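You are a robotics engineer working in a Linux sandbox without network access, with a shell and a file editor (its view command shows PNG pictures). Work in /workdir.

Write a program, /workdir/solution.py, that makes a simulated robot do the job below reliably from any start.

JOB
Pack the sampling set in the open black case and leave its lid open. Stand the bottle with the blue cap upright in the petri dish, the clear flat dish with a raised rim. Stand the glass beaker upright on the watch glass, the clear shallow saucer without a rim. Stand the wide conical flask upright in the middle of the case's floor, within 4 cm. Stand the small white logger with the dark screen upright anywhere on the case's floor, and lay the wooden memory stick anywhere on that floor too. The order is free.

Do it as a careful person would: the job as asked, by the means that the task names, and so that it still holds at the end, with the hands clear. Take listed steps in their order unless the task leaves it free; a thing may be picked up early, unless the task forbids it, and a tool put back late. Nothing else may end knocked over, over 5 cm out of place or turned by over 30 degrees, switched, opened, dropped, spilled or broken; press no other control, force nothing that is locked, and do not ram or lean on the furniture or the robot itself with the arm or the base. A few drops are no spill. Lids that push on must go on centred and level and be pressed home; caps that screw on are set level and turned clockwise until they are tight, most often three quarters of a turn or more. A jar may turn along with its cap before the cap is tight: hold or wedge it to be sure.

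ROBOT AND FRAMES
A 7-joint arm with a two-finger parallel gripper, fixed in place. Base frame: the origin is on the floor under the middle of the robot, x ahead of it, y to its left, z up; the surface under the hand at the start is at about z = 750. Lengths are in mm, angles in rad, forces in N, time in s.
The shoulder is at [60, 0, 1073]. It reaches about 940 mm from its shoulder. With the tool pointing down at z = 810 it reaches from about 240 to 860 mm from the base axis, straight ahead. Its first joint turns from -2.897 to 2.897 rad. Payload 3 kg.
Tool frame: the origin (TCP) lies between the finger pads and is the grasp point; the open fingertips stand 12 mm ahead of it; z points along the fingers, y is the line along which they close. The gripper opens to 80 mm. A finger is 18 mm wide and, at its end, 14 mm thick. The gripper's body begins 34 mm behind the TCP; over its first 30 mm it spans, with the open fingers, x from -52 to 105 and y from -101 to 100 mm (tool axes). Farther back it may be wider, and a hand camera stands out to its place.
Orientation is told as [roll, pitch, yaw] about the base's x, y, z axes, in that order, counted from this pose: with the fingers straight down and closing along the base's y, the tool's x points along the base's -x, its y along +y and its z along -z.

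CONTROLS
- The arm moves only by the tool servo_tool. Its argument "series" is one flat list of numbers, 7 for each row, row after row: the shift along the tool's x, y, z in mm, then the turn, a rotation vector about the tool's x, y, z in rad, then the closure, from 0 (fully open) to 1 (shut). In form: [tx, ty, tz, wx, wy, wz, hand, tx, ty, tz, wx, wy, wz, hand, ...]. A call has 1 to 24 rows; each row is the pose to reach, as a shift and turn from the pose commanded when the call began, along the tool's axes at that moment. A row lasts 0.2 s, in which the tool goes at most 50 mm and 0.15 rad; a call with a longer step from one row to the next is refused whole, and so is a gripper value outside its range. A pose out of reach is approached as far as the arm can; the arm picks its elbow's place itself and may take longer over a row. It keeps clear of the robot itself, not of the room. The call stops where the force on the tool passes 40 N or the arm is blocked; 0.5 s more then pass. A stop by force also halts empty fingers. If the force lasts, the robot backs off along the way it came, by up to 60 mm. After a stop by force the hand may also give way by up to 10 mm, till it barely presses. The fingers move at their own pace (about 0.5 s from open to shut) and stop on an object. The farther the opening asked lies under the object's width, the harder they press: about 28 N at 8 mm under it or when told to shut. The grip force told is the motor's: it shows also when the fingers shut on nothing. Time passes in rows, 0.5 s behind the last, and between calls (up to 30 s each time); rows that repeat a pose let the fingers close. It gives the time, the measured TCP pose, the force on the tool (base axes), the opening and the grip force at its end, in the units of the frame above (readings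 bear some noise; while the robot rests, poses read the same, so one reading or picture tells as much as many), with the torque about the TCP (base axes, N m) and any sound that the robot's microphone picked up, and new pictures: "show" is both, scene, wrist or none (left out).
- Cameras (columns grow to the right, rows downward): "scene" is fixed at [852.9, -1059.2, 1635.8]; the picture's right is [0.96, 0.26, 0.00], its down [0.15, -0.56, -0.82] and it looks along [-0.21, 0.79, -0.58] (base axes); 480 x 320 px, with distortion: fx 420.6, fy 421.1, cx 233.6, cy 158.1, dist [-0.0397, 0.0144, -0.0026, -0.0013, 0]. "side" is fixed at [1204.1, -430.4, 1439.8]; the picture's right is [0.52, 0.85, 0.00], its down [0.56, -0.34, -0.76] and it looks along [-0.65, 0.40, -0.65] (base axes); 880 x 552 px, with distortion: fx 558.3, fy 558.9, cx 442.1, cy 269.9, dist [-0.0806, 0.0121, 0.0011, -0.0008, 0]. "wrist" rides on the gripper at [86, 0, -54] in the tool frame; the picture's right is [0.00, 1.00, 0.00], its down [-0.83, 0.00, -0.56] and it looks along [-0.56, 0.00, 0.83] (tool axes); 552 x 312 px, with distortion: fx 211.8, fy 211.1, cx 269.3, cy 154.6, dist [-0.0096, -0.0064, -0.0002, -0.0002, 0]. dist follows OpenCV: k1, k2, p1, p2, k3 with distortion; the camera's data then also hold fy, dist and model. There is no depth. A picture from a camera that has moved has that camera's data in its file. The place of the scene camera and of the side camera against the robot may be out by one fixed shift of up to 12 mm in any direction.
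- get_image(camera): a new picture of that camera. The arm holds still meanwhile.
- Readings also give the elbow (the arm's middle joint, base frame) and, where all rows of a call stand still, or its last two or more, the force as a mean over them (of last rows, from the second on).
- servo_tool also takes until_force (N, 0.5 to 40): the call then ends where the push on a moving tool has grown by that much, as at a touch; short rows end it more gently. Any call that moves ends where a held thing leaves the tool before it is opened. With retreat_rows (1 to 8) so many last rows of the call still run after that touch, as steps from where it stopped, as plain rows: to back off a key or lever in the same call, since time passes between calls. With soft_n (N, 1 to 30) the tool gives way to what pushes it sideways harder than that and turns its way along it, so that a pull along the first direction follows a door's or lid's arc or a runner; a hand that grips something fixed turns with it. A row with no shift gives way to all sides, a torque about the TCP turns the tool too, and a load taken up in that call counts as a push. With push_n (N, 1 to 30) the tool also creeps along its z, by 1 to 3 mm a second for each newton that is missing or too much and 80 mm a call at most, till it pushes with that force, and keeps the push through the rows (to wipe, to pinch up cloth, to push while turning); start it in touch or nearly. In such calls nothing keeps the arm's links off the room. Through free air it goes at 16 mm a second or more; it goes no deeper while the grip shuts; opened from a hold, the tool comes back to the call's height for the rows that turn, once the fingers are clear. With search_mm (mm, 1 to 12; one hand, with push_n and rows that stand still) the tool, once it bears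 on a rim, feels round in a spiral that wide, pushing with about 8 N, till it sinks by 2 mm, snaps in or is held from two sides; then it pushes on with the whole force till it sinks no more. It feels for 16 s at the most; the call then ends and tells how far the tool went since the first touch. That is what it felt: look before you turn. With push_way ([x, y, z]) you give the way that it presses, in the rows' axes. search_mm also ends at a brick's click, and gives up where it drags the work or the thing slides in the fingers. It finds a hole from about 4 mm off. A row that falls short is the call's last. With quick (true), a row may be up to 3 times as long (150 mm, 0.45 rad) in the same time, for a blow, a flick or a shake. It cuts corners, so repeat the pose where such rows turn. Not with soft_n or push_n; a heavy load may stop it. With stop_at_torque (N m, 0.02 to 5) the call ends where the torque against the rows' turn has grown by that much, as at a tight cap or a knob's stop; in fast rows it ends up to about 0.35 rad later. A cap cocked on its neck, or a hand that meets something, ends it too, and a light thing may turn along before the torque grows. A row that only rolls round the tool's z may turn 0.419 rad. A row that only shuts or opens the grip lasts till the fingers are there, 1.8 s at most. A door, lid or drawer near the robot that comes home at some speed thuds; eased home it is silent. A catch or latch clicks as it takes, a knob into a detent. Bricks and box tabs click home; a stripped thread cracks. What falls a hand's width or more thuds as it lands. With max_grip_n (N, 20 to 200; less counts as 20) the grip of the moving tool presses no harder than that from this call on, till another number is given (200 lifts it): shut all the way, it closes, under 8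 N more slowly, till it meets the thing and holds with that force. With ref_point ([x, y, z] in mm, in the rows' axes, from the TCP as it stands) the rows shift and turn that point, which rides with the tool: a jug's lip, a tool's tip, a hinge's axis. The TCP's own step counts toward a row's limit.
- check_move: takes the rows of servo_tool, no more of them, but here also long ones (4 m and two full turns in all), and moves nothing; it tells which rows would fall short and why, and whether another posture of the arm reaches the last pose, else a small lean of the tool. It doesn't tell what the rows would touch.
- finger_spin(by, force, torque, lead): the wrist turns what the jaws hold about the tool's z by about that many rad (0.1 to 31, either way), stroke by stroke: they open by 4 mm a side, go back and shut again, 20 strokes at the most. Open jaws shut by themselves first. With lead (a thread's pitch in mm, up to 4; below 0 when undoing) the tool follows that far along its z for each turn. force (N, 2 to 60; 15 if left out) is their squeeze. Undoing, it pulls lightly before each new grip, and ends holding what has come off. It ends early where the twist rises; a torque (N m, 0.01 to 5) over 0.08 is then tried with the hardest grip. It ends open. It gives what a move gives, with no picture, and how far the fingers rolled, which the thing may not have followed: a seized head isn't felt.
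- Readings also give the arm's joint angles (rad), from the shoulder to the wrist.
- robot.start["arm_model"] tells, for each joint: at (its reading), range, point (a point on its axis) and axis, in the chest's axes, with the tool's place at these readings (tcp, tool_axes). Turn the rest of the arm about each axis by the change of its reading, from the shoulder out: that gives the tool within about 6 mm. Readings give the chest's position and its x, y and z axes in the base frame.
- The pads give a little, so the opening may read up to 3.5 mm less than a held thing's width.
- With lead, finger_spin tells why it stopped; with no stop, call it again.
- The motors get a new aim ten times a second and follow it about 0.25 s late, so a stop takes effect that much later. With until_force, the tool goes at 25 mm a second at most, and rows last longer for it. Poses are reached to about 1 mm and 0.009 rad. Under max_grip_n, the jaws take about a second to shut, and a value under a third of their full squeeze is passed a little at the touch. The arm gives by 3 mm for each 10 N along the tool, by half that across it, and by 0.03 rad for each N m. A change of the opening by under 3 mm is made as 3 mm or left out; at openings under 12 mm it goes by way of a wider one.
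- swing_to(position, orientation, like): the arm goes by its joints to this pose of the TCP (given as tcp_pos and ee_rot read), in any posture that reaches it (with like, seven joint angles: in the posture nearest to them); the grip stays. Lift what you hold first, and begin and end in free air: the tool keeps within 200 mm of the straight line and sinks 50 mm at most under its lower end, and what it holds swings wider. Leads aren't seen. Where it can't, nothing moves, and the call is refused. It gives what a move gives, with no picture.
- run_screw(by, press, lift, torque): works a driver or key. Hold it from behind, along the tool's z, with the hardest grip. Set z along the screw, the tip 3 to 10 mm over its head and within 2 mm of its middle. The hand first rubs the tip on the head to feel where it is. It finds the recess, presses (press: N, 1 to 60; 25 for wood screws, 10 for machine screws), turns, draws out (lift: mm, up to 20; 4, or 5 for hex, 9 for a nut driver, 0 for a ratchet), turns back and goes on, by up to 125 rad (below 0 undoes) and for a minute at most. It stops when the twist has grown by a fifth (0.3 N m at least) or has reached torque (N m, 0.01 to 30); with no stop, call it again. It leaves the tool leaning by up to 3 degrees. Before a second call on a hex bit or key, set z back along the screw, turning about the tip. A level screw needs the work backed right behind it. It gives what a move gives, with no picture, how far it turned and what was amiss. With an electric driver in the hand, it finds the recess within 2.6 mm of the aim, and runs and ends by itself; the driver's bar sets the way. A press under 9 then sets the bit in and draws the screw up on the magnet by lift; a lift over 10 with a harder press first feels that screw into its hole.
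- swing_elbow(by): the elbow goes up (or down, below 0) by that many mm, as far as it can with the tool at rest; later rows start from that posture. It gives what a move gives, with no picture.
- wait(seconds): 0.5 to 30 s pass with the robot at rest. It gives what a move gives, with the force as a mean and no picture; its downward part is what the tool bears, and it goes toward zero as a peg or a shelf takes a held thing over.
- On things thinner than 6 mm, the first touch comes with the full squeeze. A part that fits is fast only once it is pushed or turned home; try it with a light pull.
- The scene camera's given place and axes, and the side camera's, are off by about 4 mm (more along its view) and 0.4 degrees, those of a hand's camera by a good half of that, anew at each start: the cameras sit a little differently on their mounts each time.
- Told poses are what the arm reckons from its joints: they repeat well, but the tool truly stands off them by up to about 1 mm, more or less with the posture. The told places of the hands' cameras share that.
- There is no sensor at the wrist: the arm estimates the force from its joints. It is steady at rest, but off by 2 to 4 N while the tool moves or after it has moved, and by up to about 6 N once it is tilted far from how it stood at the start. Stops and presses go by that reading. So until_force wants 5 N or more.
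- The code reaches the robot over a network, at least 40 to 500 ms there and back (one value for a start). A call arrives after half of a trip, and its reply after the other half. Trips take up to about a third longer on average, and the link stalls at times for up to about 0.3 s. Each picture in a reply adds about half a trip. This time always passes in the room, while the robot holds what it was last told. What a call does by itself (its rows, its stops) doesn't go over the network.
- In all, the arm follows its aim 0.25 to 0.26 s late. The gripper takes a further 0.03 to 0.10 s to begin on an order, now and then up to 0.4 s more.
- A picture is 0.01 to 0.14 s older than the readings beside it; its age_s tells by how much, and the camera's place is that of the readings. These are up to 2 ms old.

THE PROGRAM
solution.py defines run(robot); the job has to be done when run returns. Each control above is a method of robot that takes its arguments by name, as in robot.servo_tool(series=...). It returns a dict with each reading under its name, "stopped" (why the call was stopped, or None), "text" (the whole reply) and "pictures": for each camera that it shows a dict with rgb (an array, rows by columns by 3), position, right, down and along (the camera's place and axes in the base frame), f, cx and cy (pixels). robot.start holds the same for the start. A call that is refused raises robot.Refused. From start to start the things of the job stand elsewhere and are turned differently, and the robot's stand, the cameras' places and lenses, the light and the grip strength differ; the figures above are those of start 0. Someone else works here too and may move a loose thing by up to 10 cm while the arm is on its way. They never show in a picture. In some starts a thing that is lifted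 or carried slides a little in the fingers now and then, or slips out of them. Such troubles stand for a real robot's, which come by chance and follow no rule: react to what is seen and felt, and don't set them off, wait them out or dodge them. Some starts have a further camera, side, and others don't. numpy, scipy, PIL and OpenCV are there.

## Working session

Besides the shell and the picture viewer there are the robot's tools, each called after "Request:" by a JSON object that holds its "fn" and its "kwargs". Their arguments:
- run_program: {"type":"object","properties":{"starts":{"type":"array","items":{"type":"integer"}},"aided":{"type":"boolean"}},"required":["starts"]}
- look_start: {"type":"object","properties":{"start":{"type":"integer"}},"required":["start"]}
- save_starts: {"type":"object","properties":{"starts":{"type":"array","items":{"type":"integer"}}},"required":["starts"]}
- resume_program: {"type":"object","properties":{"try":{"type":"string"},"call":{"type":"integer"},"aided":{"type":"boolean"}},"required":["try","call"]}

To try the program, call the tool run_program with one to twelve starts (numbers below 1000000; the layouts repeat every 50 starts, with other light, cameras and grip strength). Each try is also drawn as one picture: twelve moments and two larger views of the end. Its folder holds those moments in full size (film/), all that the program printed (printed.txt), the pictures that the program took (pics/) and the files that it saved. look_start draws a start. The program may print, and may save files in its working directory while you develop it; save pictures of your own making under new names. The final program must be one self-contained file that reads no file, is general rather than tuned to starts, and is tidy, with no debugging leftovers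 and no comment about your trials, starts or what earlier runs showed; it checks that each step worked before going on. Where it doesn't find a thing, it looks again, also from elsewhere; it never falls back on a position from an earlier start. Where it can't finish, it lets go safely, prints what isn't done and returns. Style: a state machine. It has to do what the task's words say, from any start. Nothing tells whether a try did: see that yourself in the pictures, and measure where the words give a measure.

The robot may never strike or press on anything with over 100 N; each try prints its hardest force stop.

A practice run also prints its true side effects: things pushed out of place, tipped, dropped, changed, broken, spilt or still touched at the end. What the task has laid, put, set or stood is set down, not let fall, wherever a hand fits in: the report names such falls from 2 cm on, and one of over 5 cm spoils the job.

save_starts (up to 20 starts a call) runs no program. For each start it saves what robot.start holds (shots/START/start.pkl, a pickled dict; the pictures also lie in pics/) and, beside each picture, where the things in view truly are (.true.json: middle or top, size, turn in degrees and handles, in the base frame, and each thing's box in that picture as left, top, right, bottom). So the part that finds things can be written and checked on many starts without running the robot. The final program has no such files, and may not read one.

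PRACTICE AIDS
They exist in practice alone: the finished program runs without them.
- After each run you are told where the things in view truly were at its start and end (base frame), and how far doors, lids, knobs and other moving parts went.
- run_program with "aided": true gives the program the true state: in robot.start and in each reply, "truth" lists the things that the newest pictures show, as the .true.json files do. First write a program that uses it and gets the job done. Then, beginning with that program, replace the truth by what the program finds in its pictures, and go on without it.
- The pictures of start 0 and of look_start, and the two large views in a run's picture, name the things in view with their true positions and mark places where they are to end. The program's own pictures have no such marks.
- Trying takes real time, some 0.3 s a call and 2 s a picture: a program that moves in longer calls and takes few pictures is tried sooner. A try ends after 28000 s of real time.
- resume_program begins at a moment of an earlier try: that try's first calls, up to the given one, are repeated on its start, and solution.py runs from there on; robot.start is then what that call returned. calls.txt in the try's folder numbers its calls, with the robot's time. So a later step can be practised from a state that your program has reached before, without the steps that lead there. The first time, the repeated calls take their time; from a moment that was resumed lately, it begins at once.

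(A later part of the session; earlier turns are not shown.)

```bash
cd /workdir && cat src/g_zroom.py src/h_robot.py src/i_scout.py
```

```text
# ---------------------------------------------------------------- making room

MOST_SHIFT, MOST_TURN = 47.0, np.radians(26)
SPARE_AREAS = [Block((-35, -810, -1), (295, -270, 1)), Block((35, 35, COMPUTER_TOP - 1), (300, 170, COMPUTER_TOP + 1))]


def plan_shift(world, kind, tracks, costs, joints, opening, pitch=0.0):
    """The move that takes a thing a short way along one of the tracks of spots, and levels its pitch; or None."""
    options, beside = [], above(world.solids(without=[kind, *SEAT]), world.spots[kind][2])
    for grip in kind.grips:
        picks, cost = pick_ways(world, kind, grip)
        i, j = grid(best_of(cost, 10), np.arange(len(tracks))).astype(int).T
        stances = stance_at(tracks[j], grip.stances[i, None])
        stances[..., 4] -= pitch * np.cos(grip.stances[i, 3:4])
        paths = np.concatenate([picks[i], straight(picks[i, -1], *np.swapaxes(stances, 0, 1), count=3),
                                straight(stances[:, -1], backed_off(stances[:, -1], APPROACH), count=2)], 1)
        gap = Space(beside, grip.width, kind, grip.stances[0]).hand_gap(paths[:, GRIP_STEP:-2])
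        space = Space(world.solids(without=[kind]), grip.opening)
        blocked = (gap.min(1) < np.minimum(3, gap[:, 0] - 3)) | (space.hand_gap(paths).min(1) < 1)
        cost = np.where(blocked, np.inf, cost[i] + costs[j])
        keep = best_of(cost, 30)
        index, postures, cost = space.entries(paths[keep], cost[keep], GRIP_STEP)
        if len(cost):
            options.append((cost.min(), grip, grip.stances[i[keep[index]]], stances[keep[index]], postures, cost))
    for _, grip, helds, stances, postures, cost in sorted(options, key=lambda o: o[0])[:4]:
        route = Space(world.solids(), max(opening, grip.opening)).route(joints, postures, cost)
        if route:
            return Move(grip, helds[route[1]], route[0], stances[route[1]])
    return None


def plan_freeing(world, kind, joints, opening):
    """The move that stands a hemmed-in thing a little aside, from where it can be packed; or None."""
    spots = shifted(world.spots[kind], np.vstack([ring(way, 0, 16) for way in (50, 80, 110, 140)]))
    inside = np.any([area.placed(world.workstation).distance(spots[:, :3]) <= 0 for area in SPARE_AREAS], 0)
    others = above(world.solids(without=[kind]), spots[0, 2])
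    gap = clearance(apply(spot_frame(spots), kind.cover[:, :3]), kind.cover[:, 3], others, 90.0)
    for spot in spots[best_of(np.where(inside & (gap > 25), 60 / gap.clip(1), np.inf), 10)]:
        tracks = np.array([[shifted(spot, LIFT * UP), spot]])
        move, after = plan_shift(world, kind, tracks, np.zeros(1), joints, opening), copy(world)
        after.spots = {**world.spots, kind: spot}
        if move and plan_picking(after, kind, joints, opening):
            return move
    return None


class Footprint:
    """The black box seen from above: its spot, its pitch, and its blocks as they stand level about that spot."""

    def __init__(self, blocks):
        middle = blocks[0].frame @ pose(at=(0, 0, -12))
        if middle[2, 1] > 0.5:
            middle = middle @ pose(turn(2, np.pi))
        self.on_side, self.pitch = abs(middle[2, 2]) < 0.5, -np.arcsin(middle[2, 0])
        self.half = np.array([76, 27 if self.on_side else 43.5])
        self.spot = shifted(spot_of(middle), -(43.5 if self.on_side else 26) * UP)
        lid = pose(turn(0, -QUARTER * self.on_side)) @ pose(at=(0, 0, 12))
        self.blocks = [BOX_LID.placed(lid), BOX_BODY.placed(lid @ BODY_IN_LID)]

    def gaps(self, points, spots):
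        """For the box at each of the spots, the level distances from it to the points."""
        local = apply(inverse(spot_frame(spots)), points) * (1, 1, 0)
        return np.min([block.distance(local) for block in self.blocks], 0)

    def wall_gaps(self, case, spots):
        """For the box at each of the spots, how far each corner stays from the case's two nearest walls."""
        corners = apply(inverse(case) @ spot_frame(spots), grid(*[(-h, h) for h in self.half], [0]))
        return ((139, 119) - np.abs(corners[..., :2])).reshape(-1, 8)


def flask_berths(world):
    """The flask's berths that keep clear of the dishes."""
    points = world.berths(FLASK)[0]
    return points[np.all([np.linalg.norm(points - world.spots[dish][:3], axis=1) > FLASK.radius + dish.radius + 3
                          for dish in SEAT], 0)]


def crowded_berth(world):
    """The berth on which the box leaves the least room, and by how much that is too little."""
    box, berths = Footprint(world.box), flask_berths(world)
    berths = [berths[np.argmax(box.gaps(berths, box.spot))], *(world.spots[dish][:3] for dish in SEAT)]
    lack = (FLASK.radius + 3.5, 33, 33) - box.gaps(berths, box.spot)
    return berths[np.argmax(lack)], lack.max()


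def box_in_the_way(world):
    return all(kind in world.spots for kind in (BOX, *SEAT)) and crowded_berth(world)[1] > 0


def nearest(spots, to):
    """Of the spots, the one most like each of the others, above all in its turn."""
    return spots[np.linalg.norm((to[:, None] - spots) * (1, 1, 1, 300), axis=-1).argmin(1)]


def plan_box_shift(world, home, joints, opening):
    """The move that takes a box on its side off a dish, which it may nudge, yet keeps it near its home; or None."""
    box, (x, y, _) = Footprint(world.box), world.in_case([home[:3]])[0]
    yaws = box.spot[3] + wrapped(yaw_of(world.case) + np.radians(np.arange(0, 360, 2.5)) - box.spot[3])
    steps = np.arange(-75, 76, 1.5)
    spots = grid(x + steps, y + steps, [FLOOR_Z], yaws[np.abs(wrapped(yaws - home[3])) < MOST_TURN])
    spots[:, :3] = apply(world.case, spots[:, :3])
    spots, middles = spots[box.wall_gaps(world.case, spots).min(1) > 1.5], [block.frame[:3, 3] for block in box.blocks]
    way = np.linalg.norm(apply(spot_frame(spots), middles) - apply(spot_frame(home), middles), axis=-1).max(1)
    dishes, radii = np.array([world.spots[dish][:3] for dish in SEAT]), np.array([dish.radius for dish in SEAT])
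    x, y, z = world.in_case(dishes).T
    cornered = np.column_stack([np.sign(x) * np.minimum(np.abs(x) + 8, 138 - radii), np.minimum(y + 8, 75), z])
    spare = np.minimum((box.gaps(apply(world.case, cornered), spots) - radii).min(1) + 4,
                       box.gaps(flask_berths(world), spots).max(1) - FLASK.radius - 1)
    cost = way / 10 + 4 * np.abs(wrapped(spots[:, 3] - home[3])) - 2.4 * np.sqrt(spare.clip(0, 11))
    keep = best_of(np.where((way < MOST_SHIFT) & (spare > 0), cost, np.inf), 4)
    clear = (box.gaps(dishes, spots) - radii).min(1)
    roomy = spots[(clear > 4) & (box.wall_gaps(world.case, spots).min(1) > 7)]
    if not len(keep) or not len(roomy):
        return None
    run_ups = nearest(spots[clear > 1], spots[keep])
    landings = nearest(roomy, run_ups)
    tracks = np.stack([shifted(landings, LIFT * UP), *shifted(np.array([landings, run_ups, spots[keep]]), 4 * UP), spots[keep]], 1)
    return plan_shift(world, BOX, tracks, cost[keep], joints, opening, box.pitch)


def plan_box_push(world, home, joints):
    """The swings and the stances by which shut fingers push a flat box off a berth; or None."""
    box, (berth, lack) = Footprint(world.box), crowded_berth(world)
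    frame = spot_frame(box.spot)
    local = apply(inverse(frame), [berth])[0, :2]
    face = np.argmax(np.abs(local) - box.half)
    out, touch = np.sign(local[face]) * frame[:3, face], local.clip(25 - box.half, box.half - 25)
    touch[face] = np.sign(local[face]) * box.half[face]
    depths = np.arange(min(lack + 12.5, 26, 38 - np.linalg.norm(box.spot[:3] - home[:3])))
    gaps = box.wall_gaps(world.case, shifted(box.spot, -depths[:, None] * out))
    on_rim = (gaps[:1] < 0) & (abs(box.pitch) > 0.08)
    depth = depths[((gaps > -9) | on_rim).all(1)].max(initial=0)
    x, y, top = apply(frame, [(*touch, 52 - touch[0] * np.sin(box.pitch))])[0]
    stances = grid([x], [y], top - np.array([8, 18]), box.spot[3] + ALL_YAWS, tilts(0, 8, 16, 24, 32))
    ladder = shifted(stances[:, None], np.arange(6, 30, 2)[:, None] * out)
    stances = ladder[np.arange(len(ladder)), np.argmax(Space(world.box, 0).hand_gap(ladder) > 0, 1)]
    before = shifted(stances, 8 * out)
    paths = np.stack([backed_off(before, APPROACH), backed_off(before, APPROACH / 2), before, shifted(stances, -depth * out)], 1)
    space = Space(world.solids(without=[BOX]), 0)
    gap = np.minimum(space.hand_gap(paths).min(1), Space(world.box, 0).hand_gap(paths[:, :3]).min(1))
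    cost = crowding(gap, 3) + 2 * np.abs(stances[:, 4]) + space.posture_cost(before)
    paths, cost = paths[best_of(cost, 20)], cost[best_of(cost, 20)]
    index, postures, cost = space.entries(paths, cost, 2)
    route = Space(world.solids(), 0).route(joints, postures, cost)
    return route and (route[0], paths[index[route[1]]])


# ---------------------------------------------------------------- driving the robot

class Arm:
    """The robot's controls, with the last readings and the pose and opening last asked for."""

    def __init__(self, robot):
        self.robot, self.reading = robot, robot.start
        self.aim, self.asked = self.tool, FULL_OPENING
        self.mount = camera_mount(robot.start["pictures"]["wrist"], self.joints, self.tool, self.opening)

    @property
    def joints(self):
        return np.array(self.reading["joint angles"])

    @property
    def opening(self):
        return self.reading["opening"]

    @property
    def tool(self):
        return pose(Rotation.from_euler("xyz", self.reading["ee_rot"]).as_matrix() @ TOOL_DOWN, self.reading["tcp_pos"])

    @property
    def stance(self):
        return stance_of(self.aim)

    def note(self, reply, aim):
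        """Take in a move's reply; true if the tool got where it was sent."""
        self.reading = reply
        arrived = not reply["stopped"] and np.linalg.norm(self.tool[:3, 3] - aim[:3, 3]) < 5
        self.aim = aim if arrived else self.tool
        return arrived

    def swing(self, postures):
        """Go by the joints through the postures; false if that was cut short."""
        for joints in postures:
            goal = tool_pose(joints)
            angles = Rotation.from_matrix(goal[:3, :3] @ TOOL_DOWN).as_euler("xyz")
            try:
                arrived = self.note(self.robot.swing_to(position=goal[:3, 3].tolist(), orientation=angles.tolist(),
                                                        like=joints.tolist()), goal)
            except self.robot.Refused:
                arrived = self.slide(*[(tool, 25) for tool in tool_pose(segment(self.joints, joints, 9)[1:])])
            if not arrived or np.abs(self.joints - joints).max() > 0.5:
                return False
        return True

    def slide(self, *legs, **options):
        """Go straight through legs of (stance or pose, mm a row); false if that was cut short."""
        poses = [self.aim]
        for goal, pace in legs:
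            goal = stance_pose(goal) if goal.ndim == 1 else goal
            way = inverse(poses[-1]) @ goal
            count = int(max(np.linalg.norm(way[:3, 3]) / pace, np.linalg.norm(rotvec(way[:3, :3])) / 0.08) + 0.999)
            first = poses[-1]
            poses += [between(first, goal, (k + 1) / count) for k in range(count)]
        poses = poses[1:] or poses
        for chunk in range(0, len(poses), 24):
            steps = inverse(self.aim) @ np.array(poses[chunk:chunk + 24])
            closure = np.full(len(steps), 1 - self.asked / FULL_OPENING)
            series = np.column_stack([steps[:, :3, 3], rotvec(steps[:, :3, :3]), closure])
            if not self.note(self.robot.servo_tool(series=series.ravel().tolist(), **options), self.aim @ steps[-1]):
                return False
        return True

    def jaws(self, opening):
        if opening != self.asked:
            self.asked = opening
            self.slide()

    def views_in(self, reply):
        return [View(picture, self.joints, self.opening, self.tool @ self.mount if camera == "wrist" else None)
                for camera, picture in reply["pictures"].items()]

    def view(self):
        return self.views_in(self.robot.get_image(camera="wrist"))[0]


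# ---------------------------------------------------------------- looking for things

# Stops of the hand's camera: what it aims at and from where, in the frame of the workstation, the case or a thing.
OVERVIEW_STOPS = [((100, -20, 0), (20, -380, 480)), ((260, -450, 0), (0, -480, 480)),
                  ((200, -300, 0), (60, -650, 520)), ((150, -150, 0), (200, -400, 500))]
BENCH_STOPS = [((x, y, 0), (x, y, z)) for x, y, z in (
    (0, -400, 440), (80, -700, 440), (230, -720, 400), (-20, -550, 330), (250, -350, 400),
    (0, -300, 350), (50, -800, 350), (330, -620, 400), (-130, -350, 400))]
COMPUTER_STOPS = [((x, 70, 110), eye) for x, eye in (
    (170, (100, -60, 340)), (170, (260, -60, 340)), (80, (40, -20, 300)), (260, (220, -20, 290)), (170, (170, 20, 330)))]
CASE_STOPS = [((0, 20, 10), eye) for eye in (
    (-150, -40, 330), (0, -170, 330), (150, -40, 330), (0, -10, 340), (-130, -130, 290), (130, -130, 290))]
CLOSE_STOPS = [((0, 0, 40), eye) for eye in (
    (-70, 70, 300), (-70, -70, 300), (20, 0, 330), (-160, 0, 270), (30, 130, 320), (30, -130, 320), (-40, 0, 430))]
SPOUT_STOPS = [((0, 0, 100), (0, 0, z)) for z in (260, 320, 400)]


def slide_in_hand(kind, frame, tool, view):
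    """The way by which a held thing has slid from that frame; nothing unless the picture shows it clearly."""
    matcher, across = kind.looks.matcher(), tool[:3, 1]
    guesses = [moved(frame, aside * np.cross(across, UP) - down * UP) for aside, down in grid(range(-12, 13, 6), range(0, 37, 6))]
    fits = [fit(guess, [view], matcher, SHIFT, (9, 6, 3)) for guess in guesses]
    slides = np.array([found[:3, 3] - frame[:3, 3] for found, _ in fits])
    agreed = np.array([agreed for _, agreed in fits]) * (np.abs(slides @ across) < 6) * (slides[:, 2] < 5)
    far = np.linalg.norm(slides - np.outer(slides @ across, across), axis=1) > 6
    unmoved = np.max(agreed[~far], initial=fit(frame, [view], matcher, SHIFT, (4, 3))[1])
    best = np.argmax(agreed)
    return (slides[best] - slides[best] @ across * across) * (agreed[best] > max(unmoved + 0.1, 0.3))


class Scout:
    """Finds the things, taking the hand's camera to where it needs pictures from."""

    def __init__(self, arm, world):
        self.arm, self.world = arm, world
        self.evidence, self.spout_known = {}, False

    def find_furniture(self):
        """Find the workstation and the case, looking again from high above the bench while they show poorly."""
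        world, views = self.world, self.arm.views_in(self.arm.robot.start)
        for stops in ([], OVERVIEW_STOPS[:2], OVERVIEW_STOPS[2:]):
            views += next(self.tour(world.workstation, stops, 2), [])
            world.workstation, first = find_workstation(views)
            world.case, second = find_case(views, world.workstation)
            if min(first, second) > 0.33:
                return True
        return min(first, second) > 0.2

    def refit_furniture(self, views):
        world = self.world
        for name, hulls, blocks in (("case", CASE_HULLS, [CASE_BODY, LID]), ("workstation", WORKSTATION_HULLS, [COMPUTER, KEYBOARD])):
            others = world.blinds()[:2] if name == "case" else placed([CASE_BODY, LID], world.case)
            frame, agreed = fit(getattr(world, name), views, dark_outline(hulls, blocks, others + world.box), LEVEL, (8, 5, 3))
            if agreed > 0.3:
                setattr(world, name, frame)

    def tour(self, frame, stops, least):
        """Look from the stops in turn; from the least number on, yield the pictures taken so far."""
        views = []
        for stop in stops:
            swings = plan_look(self.world, self.arm.joints, self.arm.mount, *apply(frame, stop))
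            if swings is not None and self.arm.swing(swings):
                views.append(self.arm.view())
                if len(views) >= least:
                    yield views
        if 0 < len(views) < least:
            yield views

    def seek(self, kind, views, middle, reach, level=None, least=None, blinds=()):
        """Search the pictures for the thing, within reach of the middle and on that level if one is given."""
        world, chart = self.world, Chart(middle, reach, 1.5 if kind in SEAT else 2)
        ground = world.ground(chart, dishes=kind not in SEAT)
        allowed = np.ones(chart.shape, bool) if level is None else ground == level
        for other, spot in world.spots.items():
            if other is not kind and ((other in SEAT) == (kind in SEAT) or other is FLASK):
                allowed &= np.linalg.norm(chart.xy - spot[:2], axis=-1) > other.radius + kind.radius - 6
        frame, agreed = kind.looks.search(views, chart, ground, allowed, [*world.blinds(), *blinds])
        if agreed < (least or kind.looks.least):
            return False
        self.evidence[kind], world.spots[kind] = list(views), spot_of(frame)
        self.spout_known &= kind is not BEAKER
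        return True

    def seek_missing(self, kinds, *where):
        """Seek those of the kinds that aren't known yet; true once all are."""
        return all([kind in self.world.spots or self.seek(kind, *where) for kind in kinds])

    def find_vessels(self):
        for views in self.tour(self.world.workstation, BENCH_STOPS, 2):
            self.refit_furniture(views)
            middle = apply(self.world.workstation, [(150, -530, 0)])[0]
            if self.seek_missing([BOTTLE, BEAKER, FLASK], views[-3:], middle, 520, BENCH_Z):
                break

    def find_small_things(self):
        middle = apply(self.world.workstation, [(170, 110, 0)])[0]
        for views in self.tour(self.world.workstation, COMPUTER_STOPS, 2):
            where = views[-3:], middle, 230, BENCH_Z + COMPUTER_TOP
            if self.seek_missing([LOGGER, STICK], *where):
                self.seek(WHITE_STICK, *where)
                break

    def find_in_case(self):
        """Find the dishes, and the black box if it is in the case."""
        world = self.world
        for views in self.tour(world.case, CASE_STOPS, 4):
            self.refit_furniture(views)
            world.spots.pop(BOX, None)
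            world.box, agreed = find_box(views, world.case)
            if world.box:
                world.spots[BOX] = Footprint(world.box).spot
            if self.seek_dishes(list(SEAT), views) and abs(agreed - BOX_LEAST) > 0.05:
                break

    def seek_dishes(self, dishes, views):
        """Seek the dishes afresh, a plainly seen watch glass first, since it could pass for the petri dish."""
        where = views[-4:], self.world.case[:2, 3], 180, FLOOR_LEVEL
        for dish in dishes:
            self.world.spots.pop(dish, None)
        if WATCH_GLASS in dishes:
            self.seek(WATCH_GLASS, *where, least=0.7)
        return self.seek_missing(dishes, *where)

    def find_dishes_again(self, dishes):
        return any(self.seek_dishes(dishes, views) for views in self.tour(self.world.case, CASE_STOPS, 4))

    def find_again(self, kind, near):
        """Look from above for a thing that should be near that point; true if it is found."""
        frame = flat_pose(*near[:3], np.arctan2(near[1], near[0]))
        return any(self.seek(kind, views[-3:], near, 170) for views in self.tour(frame, CLOSE_STOPS, 2))

    def find_anywhere(self, kind):
        """Look for a thing on the bench, on the computer and in the case; true if it is found."""
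        world = self.world
        for frame, stops, reach in ((world.case, CASE_STOPS, 260), (world.workstation, BENCH_STOPS, 300),
                                    (world.workstation, COMPUTER_STOPS, 300)):
            for views in self.tour(frame, stops, 2):
                middle = np.mean([view.on_level(view.centre, BENCH_Z)[0] for view in views[-2:]], 0)
                if self.seek(kind, views[-3:], middle, reach) and self.find_again(kind, world.spots.pop(kind)):
                    return True
        return False

    def finds_elsewhere(self, dish, views, blinds=()):
        """Whether the pictures show the dish's spot, but the dish clearly better at another, which is then noted."""
        world, before, solids = self.world, self.world.spots[dish], [*self.world.blinds(), *blinds]
        if any(view.sees(before[:3] + ring(dish.radius, dish.height), solids).mean() > 0.4 for view in views):
            agreed = dish.looks.refit(spot_frame(before), views, solids)[1]
            self.seek(dish, views, world.case[:2, 3], 180, FLOOR_LEVEL, max(0.45, agreed + 0.18), blinds)
        return np.linalg.norm(world.spots[dish][:2] - before[:2]) > 3

    def shows(self, kind, view, least, leeway):
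        """Whether the picture shows the thing at its spot; along the line of sight it tells little."""
        known = spot_frame(self.world.spots[kind])
        frame, agreed = kind.looks.refit(known, [view], self.world.blinds())
        off, sight = frame[:3, 3] - known[:3, 3], unit(known[:3, 3] + kind.height * UP - view.eye)
        return agreed > least and np.linalg.norm(off - 0.7 * (off @ sight) * sight) < leeway

    def confirm(self, kind, view, least, leeway):
        """Whether the picture shows the thing at its spot, which is then fitted anew to all pictures that do."""
        if not self.shows(kind, view, least, leeway):
            return False
        self.evidence[kind].append(view)
        frame = kind.looks.refit(spot_frame(self.world.spots[kind]), self.evidence[kind], self.world.blinds())[0]
        self.world.spots[kind] = spot_of(frame)
        return True

    def find_spout(self):
        """Look down on the beaker to see how it is turned; false if it is gone."""
        spots = self.world.spots
        views = next(self.tour(spot_frame(spots[BEAKER]), SPOUT_STOPS, 1), [])
        if not all(self.confirm(BEAKER, view, 0.3, 4) for view in views):
            return False
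        spots[BEAKER][3], self.spout_known = spout_yaw(spot_frame(spots[BEAKER]), self.evidence[BEAKER]), True
        return True
```

```bash
cd /workdir && cat src/c_view.py src/d_find.py
```

```text
# ---------------------------------------------------------------- pictures

def blur(image, sigma):
    return cv2.GaussianBlur(image, (0, 0), sigma)


def told_frame(picture):
    axes = np.array([picture[k] for k in ("right", "down", "along")]).T
    return pose(Rotation.from_matrix(axes).as_matrix(), picture["position"])


class View:
    """One picture with its camera, and the parts of it that the robot itself doesn't cover."""

    def __init__(self, picture, joints, opening, on_wrist_at=None):
        self.on_wrist = on_wrist_at is not None
        self.frame = on_wrist_at if self.on_wrist else told_frame(picture)
        self.focal = np.array([picture["f"], picture.get("fy", picture["f"])])
        self.centre = np.array([picture["cx"], picture["cy"]])
        self.dist = np.array(picture.get("dist", np.zeros(5)), float)
        self.rgb = np.asarray(picture["rgb"], np.float32)
        self.free = self.unmasked(link_frames(joints), opening)
        grey = self.rgb.mean(2)
        light = (grey > np.percentile(grey, 80)) & (grey < 250) & (self.free > 0)
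        self.white = np.median(self.rgb[light], 0) if light.sum() > 50 else np.full(3, 200.0)
        self.white = (self.white * max(1.0, 150 / self.white.mean())).astype(np.float32)
        self.grey = grey / self.white.mean()
        self.tone, self.shade = np.sqrt(self.grey + 0.02), np.log(self.grey + 0.08)
        red, green, blue = np.moveaxis(blur(self.rgb, 0.6) / self.white, 2, 0)
        self.blue = (blue - np.maximum(red, green)) / (blue + 0.08)
        self.wood = np.minimum(red - blue, 2.5 * np.minimum(green - blue, red - green)) / (red + 0.08)

    @property
    def eye(self):
        return self.frame[:3, 3]

    def unmasked(self, frames, opening):
        hand = hand_balls(opening)[:-3]
        centres, radii = apply(frames[7], hand[:, :3]), hand[:, 3] + 1.5
        if not self.on_wrist:
            arm, arm_radii = arm_balls(frames)
            trunk = np.vstack([segment(SHOULDER - 330 * UP, SHOULDER, 6), segment(SHOULDER, frames[2, :3, 3], 5)])
            centres = np.vstack([centres, arm, trunk])
            radii = np.concatenate([radii, arm_radii, np.full(len(trunk), 95.0)])
        free = np.ones(self.rgb.shape[:2], np.float32)
        depth = (centres - self.eye) @ self.frame[:3, 2]
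        for pixel, radius, z in zip(self.project(centres), radii, depth):
            if z > 25 and pixel[0] > -5000:
                cv2.circle(free, tuple(int(v) for v in np.round(pixel)), int(radius * self.focal[0] / z + 1), 0, -1)
        free[:2], free[-2:], free[:, :2], free[:, -2:] = 0, 0, 0, 0
        return free

    def project(self, points):
        """Pixels of the points; those well outside the lens's field land far off the picture."""
        p = (points - self.eye) @ self.frame[:3, :3]
        depth = np.maximum(p[..., 2], 1e-3)
        x, y = p[..., 0] / depth, p[..., 1] / depth
        r = x * x + y * y
        k1, k2, p1, p2, k3 = self.dist
        gain = 1 + r * (k1 + r * (k2 + r * k3))
        bent = np.stack([x * gain + 2 * p1 * x * y + p2 * (r + 2 * x * x),
                         y * gain + 2 * p2 * x * y + p1 * (r + 2 * y * y)], -1)
        return np.where((r < 3)[..., None], self.centre + self.focal * bent, -1e4)

    def on_level(self, pixels, z):
        """Where the pixels' rays meet the level z."""
        matrix = np.array([[self.focal[0], 0, self.centre[0]], [0, self.focal[1], self.centre[1]], [0, 0, 1]])
        flat = cv2.undistortPoints(np.asarray(pixels, float).reshape(-1, 1, 2), matrix, self.dist)[:, 0]
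        rays = np.column_stack([flat, np.ones(len(flat))]) @ self.frame[:3, :3].T
        return self.eye + rays * ((z - self.eye[2]) / np.minimum(rays[:, 2], -1e-3))[:, None]

    @staticmethod
    def read(image, pixels):
        """The image's values at the pixels (..., 2), zero outside."""
        flat = pixels.reshape(-1, 2).astype(np.float32)
        spare = 512 - len(flat) % 512
        rows = np.vstack([flat, np.zeros((spare, 2), np.float32)]).reshape(-1, 512, 2)
        values = cv2.remap(image, rows, None, cv2.INTER_LINEAR).reshape((-1,) + image.shape[2:])
        return values[:len(flat)].reshape(pixels.shape[:-1] + image.shape[2:])

    def sees(self, points, solids=(), pixels=None):
        """Which points lie in the picture, behind neither the robot nor one of the solids."""
        seen = self.read(self.free, self.project(points) if pixels is None else pixels) > 0.99
        for solid in solids:
            if seen.any():
                seen[seen] = ~solid.hides(self.eye, points[seen])
        return seen

    def darkness(self):
        return np.clip((0.62 - blur(self.grey, 0.8)) / 0.3, 0, 1)


class Chart:
    """A level grid of cells round a point, on which pictures are laid flat."""

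    def __init__(self, middle, reach, cell):
        self.cell = cell
        steps = np.arange(-round(reach / cell), round(reach / cell) + 1) * cell
        self.xy = np.stack(np.meshgrid(middle[0] + steps, middle[1] + steps), -1)
        self.shape = self.xy.shape[:2]

    def points(self, z):
        return np.dstack([self.xy, np.broadcast_to(z, self.shape)])

    def lay(self, view, image, z, solids=()):
        """The image as it falls on the level z, and the cells that the view sees."""
        points = self.points(z)
        pixels = view.project(points)
        return view.read(image, pixels), view.sees(points, solids, pixels).astype(np.float32)

    def shifts(self, layer, offsets):
        """For each offset, the layer's values at that offset from every cell."""
        steps = np.round(np.asarray(offsets)[:, :2] / self.cell).astype(int)
        pad = np.abs(steps).max()
        wide = np.pad(layer, pad)
        return [wide[y:y + self.shape[0], x:x + self.shape[1]] for x, y in steps + pad]

    def peaks(self, score, count=1, apart=0.0):
        """The cells and values of the highest scores, each that far from the better ones."""
        found = []
        for _ in range(count):
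            at = np.unravel_index(np.argmax(score), self.shape)
            if score[at] > 0 or not found:
                found.append((at, float(score[at])))
                score = np.where(np.abs(self.xy - self.xy[at]).max(-1) < apart, 0, score) if count > 1 else score
        return found


def search_pattern(views, pattern, chart, allowed, count=12):
    """The level poses at which a pattern of (points, weight) best matches the pictures' dark parts."""
    layers = {}
    maps = [view.darkness() - 0.5 for view in views]
    for z in {p[2] for points, _ in pattern for p in points}:
        laid = [chart.lay(view, image, BENCH_Z + z) for view, image in zip(views, maps)]
        layers[z] = sum(value * seen for value, seen in laid) / (sum(seen for _, seen in laid) + 0.5)
    found = []
    for yaw in np.radians(np.arange(0, 360, 5)):
        score = 0
        for points, weight in pattern:
            turned = points @ turn(2, yaw).T
            for z in set(points[:, 2]):
                score = score + sum(chart.shifts(layers[z], turned[points[:, 2] == z])) * weight / len(points)
        for at, value in chart.peaks(np.where(allowed(yaw), score, -np.inf)):
            found.append((value, flat_pose(*chart.xy[at], BENCH_Z, yaw)))
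    return distinct(found, 20, 0.15, count)


def distinct(scored, apart, turned, count):
    """The best of the (score, frame) pairs, leaving out those close to a better one."""
    kept = []
    for score, frame in sorted(scored, key=lambda pair: -pair[0]):
        if len(kept) < count and not any(np.linalg.norm(frame[:3, 3] - other[:3, 3]) < apart
                                         and np.abs(frame[:3, :3] - other[:3, :3]).max() < turned
                                         for _, other in kept):
            kept.append((score, frame))
    return kept


# ---------------------------------------------------------------- fitting outlines to pictures

def block_edges(block, eye, spacing=9.0):
    """Points on those edges of a block that face the eye: places, directions, and ways out of the block."""
    local_eye = block.local(eye)
    found = [np.zeros((0, 9))]
    for axis in range(3):
        i, j = (axis + 1) % 3, (axis + 2) % 3
        length = block.half[axis] - 4
        for si, sj in grid([-1, 1], [-1, 1]):
            if si * local_eye[i] > block.half[i] or sj * local_eye[j] > block.half[j]:
                rows = np.zeros((int(2 * length / spacing) + 2, 9))
                rows[:, axis], rows[:, 3 + axis] = np.linspace(-length, length, len(rows)), 1
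                rows[:, [i, j]], rows[:, [6 + i, 6 + j]] = (si * block.half[i], sj * block.half[j]), (si, sj)
                found.append(rows)
    rows = np.vstack(found)
    rot = block.frame[:3, :3]
    return apply(block.frame, rows[:, :3]), rows[:, 3:6] @ rot.T, rows[:, 6:] @ rot.T


def ring_edges(frame, radius, z, count=48):
    out = ring(1, 0, count) @ frame[:3, :3].T
    return apply(frame, ring(radius, z, count)), np.cross(frame[:3, 2], out), out


def outline(corners, eye, count=60):
    """Points along the outline of a convex body, as the eye sees it: places, directions and ways out."""
    rays = corners - eye
    flat = rays @ np.linalg.svd(rays.mean(0)[None])[2].T
    if np.ptp(np.sign(flat[:, 0])) or np.abs(flat[:, 0]).min() < 10:
        return np.zeros((3, 0, 3))
    flat = flat[:, 1:] / flat[:, :1]
    order = cv2.convexHull(flat.astype(np.float32), returnPoints=False)[:, 0]
    order = np.append(order, order[0])
    run = np.append(0, np.cumsum(np.linalg.norm(np.diff(flat[order], axis=0), axis=1)))
    side, share = np.divmod(np.interp((np.arange(count) + 0.5) / count * run[-1], run, np.arange(len(run))), 1)
    first, second = corners[order[side.astype(int)]], corners[order[side.astype(int) + 1]]
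    points, along = first + share[:, None] * (second - first), unit(second - first)
    out = unit(np.cross(along, points - eye))
    return points, along, out * np.sign(((points - corners.mean(0)) * out).sum(1))[:, None]


class Match:
    """For points on a model's edges, the pixels across each edge at which the picture shows it."""

    def __init__(self, view, edges, image, response, reach, solids=()):
        points, along, out = edges
        seen = view.sees(points + 0.5 * out, solids)
        points, along, out = points[seen], along[seen], out[seen]
        pixels = view.project(points)
        tangent = view.project(points + along) - pixels
        tangent /= np.linalg.norm(tangent, axis=1, keepdims=True) + 1e-9
        normal = tangent[:, ::-1] * (1, -1)
        normal *= np.where(((view.project(points + out) - pixels) * normal).sum(1) < 0, -1, 1)[:, None]
        steps = np.arange(-2 * reach - 6, 2 * reach + 7) / 2
        across = pixels[:, None] + steps[:, None] * normal[:, None]
        profile = np.mean([view.read(image, across + k * tangent[:, None]) for k in (-1.5, 0, 1.5)], 0)
        strength = response(profile) * (view.read(view.free, across) > 0.99)
        strength = (strength * (1 - 0.4 * (steps / reach) ** 2))[:, 5:-5]
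        rows, best = np.arange(len(points)), np.argmax(strength[:, 1:-1], 1) + 1
        left, top, right = (strength[rows, best + k] for k in (-1, 0, 1))
        shift = steps[5:-5][best] + 0.25 * np.clip((left - right) / np.minimum(left - 2 * top + right, -1e-6), -1, 1)
        self.view, self.points, self.normal = view, points, normal
        self.target = pixels + shift[:, None] * normal
        self.weight = np.clip(top, 0, 1) * (top >= np.maximum(left, right))

    def misses(self, change=np.eye(4)):
        """Pixels by which the points, once moved by the change, lie off what was seen."""
        return ((self.view.project(apply(change, self.points)) - self.target) * self.normal).sum(1)


def slid(profile, k):
    return np.roll(profile, -k, 1)


def step_up(scale):
    """Response to an edge where the image rises on the way out of the model."""
    return lambda p: (slid(p, 2) + slid(p, 3) - slid(p, -2) - slid(p, -3)) / (2 * scale)


def step_down(scale):
    return step_up(-scale)


def any_step(scale):
    return lambda p: np.abs(step_up(scale)(p))


def ridge(inner, middle, outer):
    """By how much the middle is darker or lighter than both its sides."""
    return np.maximum(np.minimum(inner, outer) - middle, middle - np.maximum(inner, outer))


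def line(scale):
    """Response to a thin line."""
    return lambda p: ridge(slid(p, -5), (slid(p, -1) + p + slid(p, 1)) / 3, slid(p, 5)) / scale


def robust_step(misses, weight, spreads, soft):
    """The parameter step that makes misses(step) small, with outliers played down."""
    spreads = np.asarray(spreads, float)
    base = misses(np.zeros(len(spreads)))
    jac = np.column_stack([(misses(1e-3 * row) - base) / 1e-3 for row in np.diag(spreads)])
    step = np.zeros(len(spreads))
    for k in range(6):
        w = weight / (1 + ((base + jac @ step) / (soft * (3 if k < 2 else 1))) ** 2)
        step = -np.linalg.solve(jac.T @ (jac * w[:, None]) + np.eye(len(step)), jac.T @ (w * base))
    return step * spreads


def nudge(frame, step):
    """The change that shifts a frame by step[:3] and turns it by step[3:], along and about its own axes."""
    return frame @ pose(from_rotvec(step[3:]), step[:3]) @ np.linalg.inv(frame)


LEVEL = (20, 20, 0, 0, 0, 0.2)
SLIDE = (20, 20, 0, 0, 0, 0)
SHIFT = (20, 20, 20, 0, 0, 0)


def fit(frame, views, matcher, freedom, reaches):
    """Fit a model's frame to the views; also the share of its seen edge points that then agree."""
    free = np.flatnonzero(freedom)
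    for reach in reaches:
        matches = [m for view in views for m in matcher(view, frame, reach)]
        weight = np.concatenate([m.weight for m in matches] + [[]])
        if weight.sum() < 3:
            return frame, 0.0

        def change(step):
            return nudge(frame, np.bincount(free, step, 6))

        def misses(step):
            return np.concatenate([m.misses(change(step)) for m in matches])

        step = robust_step(misses, weight, np.array(freedom)[free], max(0.6, reach / 5))
        agreed = (weight * (np.abs(misses(step)) < 1.2)).sum() / (len(weight) + 10)
        frame = change(step) @ frame
    return frame, float(agreed)


PAD_CORNER = (10.0, 8.73, -5.4)


def camera_mount(picture, joints, tool, opening):
    """The hand camera's pose in the tool frame, set right by the edges of the dark finger pads."""
    view = View(picture, joints, opening, told_frame(picture))
    view.free[:] = 1
    x, y, z = PAD_CORNER
    run = np.linspace(2.5, 14, 7)
    rows = np.array([row for side in (1, -1) for d in run for row in (
        (x, side * (opening / 2 + y), z + d, 0, 0, 1, 0, side, 0),
        (x - d, side * (opening / 2 + y), z, 1, 0, 0, 0, side, 0))])
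    edges = apply(tool, rows[:, :3]), rows[:, 3:6] @ tool[:3, :3].T, rows[:, 6:] @ tool[:3, :3].T
    told, fits = view.frame, []
    for offset in grid([-7, 0, 7], [-7, 0, 7], [-18, -9, 0, 9, 18]):
        view.frame = told @ pose(at=offset)
        for reach in (14, 8, 4, 3):
            match = Match(view, edges, view.grey, step_up(0.2), reach)
            step = robust_step(lambda s: match.misses(inverse(nudge(view.frame, s))),
                               match.weight, (2, 2, 4, 0.004, 0.004, 0.004), max(0.5, reach / 6))
            view.frame = nudge(view.frame, step) @ view.frame
        fits.append(((match.weight / (1 + match.misses() ** 2)).mean() - np.linalg.norm(offset) / 300, view.frame))
    return inverse(tool) @ max(fits, key=lambda f: f[0])[1]


# ---------------------------------------------------------------- finding the workstation and the case

def rectangle(x0, y0, x1, y1, z, count=8):
    corners = [(x0, y0, z), (x1, y0, z), (x1, y1, z), (x0, y1, z), (x0, y0, z)]
    return np.vstack([segment(a, b, count + 1)[:-1] for a, b in zip(corners, corners[1:])])


def lid_points(xs, lengths):
    points = apply(HINGE, grid(xs, -np.array(lengths), [-9]))
    points[:, 2] = np.round(points[:, 2])
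    return points


WORKSTATION_PATTERN = [
    (np.vstack([rectangle(-138, -195, 286, -44, 20), segment((-100, -119, 20), (250, -119, 20), 8)]), 1.0),
    (grid([15, 90, 170, 250, 323], [15, 70, 130], [90]), 0.7),
    (np.vstack([segment((-175, -200, 0), (-175, 100, 0), 8), segment((-160, -230, 0), (150, -225, 0), 8),
                segment((-160, 5, 0), (-40, 5, 0), 4)]), -1.0),
    (grid([-290, -230], [-230, -120, 0, 120], [0]), -0.5),
]
CASE_PATTERN = [
    (np.vstack([rectangle(-133, -113, 133, 113, 20), grid([-60, 60], [-50, 30], [20])]), 1.0),
    (lid_points([-130, -60, 60, 130], [60, 150, 235]), 0.8),
    (np.vstack([segment((-170, 100, 20), (-170, -130, 20), 8), segment((-150, -150, 20), (150, -150, 20), 9),
                segment((170, 100, 20), (170, -130, 20), 8)]), -1.0),
    (np.vstack([lid_points([-170, 170], [60, 150, 235]), lid_points([-120, -60, 0, 60, 120], [280])]), -0.4),
]


WORKSTATION_HULLS = [grid([0, 336], [-2, 293], [4, COMPUTER_TOP]),
                     apply(KEYBOARD.frame, np.vstack([grid([-223, 223], [-87], [-8, -3]), grid([-223, 223], [87], [-8, 6])]))]
CASE_HULLS = [rounded(144, 124.5, 12.5, 10, 39), apply(HINGE, rounded(144, 124.5, 12.5, -17, -3) - (0, 125, 0))]


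def dark_outline(hulls, blocks, others=()):
    """A matcher for the outlines of dark bodies, which fill the blocks, against the light bench."""
    def matcher(view, frame, reach):
        return [Match(view, outline(apply(frame, hull), view.eye, 80), view.grey, step_up(0.3), reach,
                      placed(blocks[:k] + blocks[k + 1:], frame) + list(others)) for k, hull in enumerate(hulls)]
    return matcher


def best_dark_fit(views, guesses, matcher):
    """Of the scored guesses, the one that fits best: its frame and its share of agreeing edges."""
    fits = [(score, *fit(frame, views, matcher, LEVEL, (10, 6, 4))) for score, frame in guesses]
    return max(fits, key=lambda f: 0.5 * f[0] + f[2])[1:]


def find_workstation(views):
    chart = Chart((450, 0), 950, 12)

    def faces_robot(yaw):
        robot = -chart.xy @ turn(2, yaw)[:2, :2]
        return (robot[..., 1] < -350) & (np.linalg.norm(robot, axis=-1) < 1000)

    guesses = search_pattern(views, WORKSTATION_PATTERN, chart, faces_robot)
    return best_dark_fit(views, guesses, dark_outline(WORKSTATION_HULLS, [COMPUTER, KEYBOARD]))


def find_case(views, workstation):
    chart = Chart((450, 0), 900, 10)
    cells = chart.points(BENCH_Z + 10)
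    room = np.min([s.distance(cells) for s in placed([KEYBOARD, COMPUTER, ANALYSER], workstation)], 0)
    allowed = (room > 110) & (np.abs(np.hypot(cells[..., 0], cells[..., 1]) - 650) < 300)
    guesses = search_pattern(views, CASE_PATTERN, chart, lambda yaw: allowed)
    return best_dark_fit(views, guesses, dark_outline(CASE_HULLS, [CASE_BODY, LID]))
```

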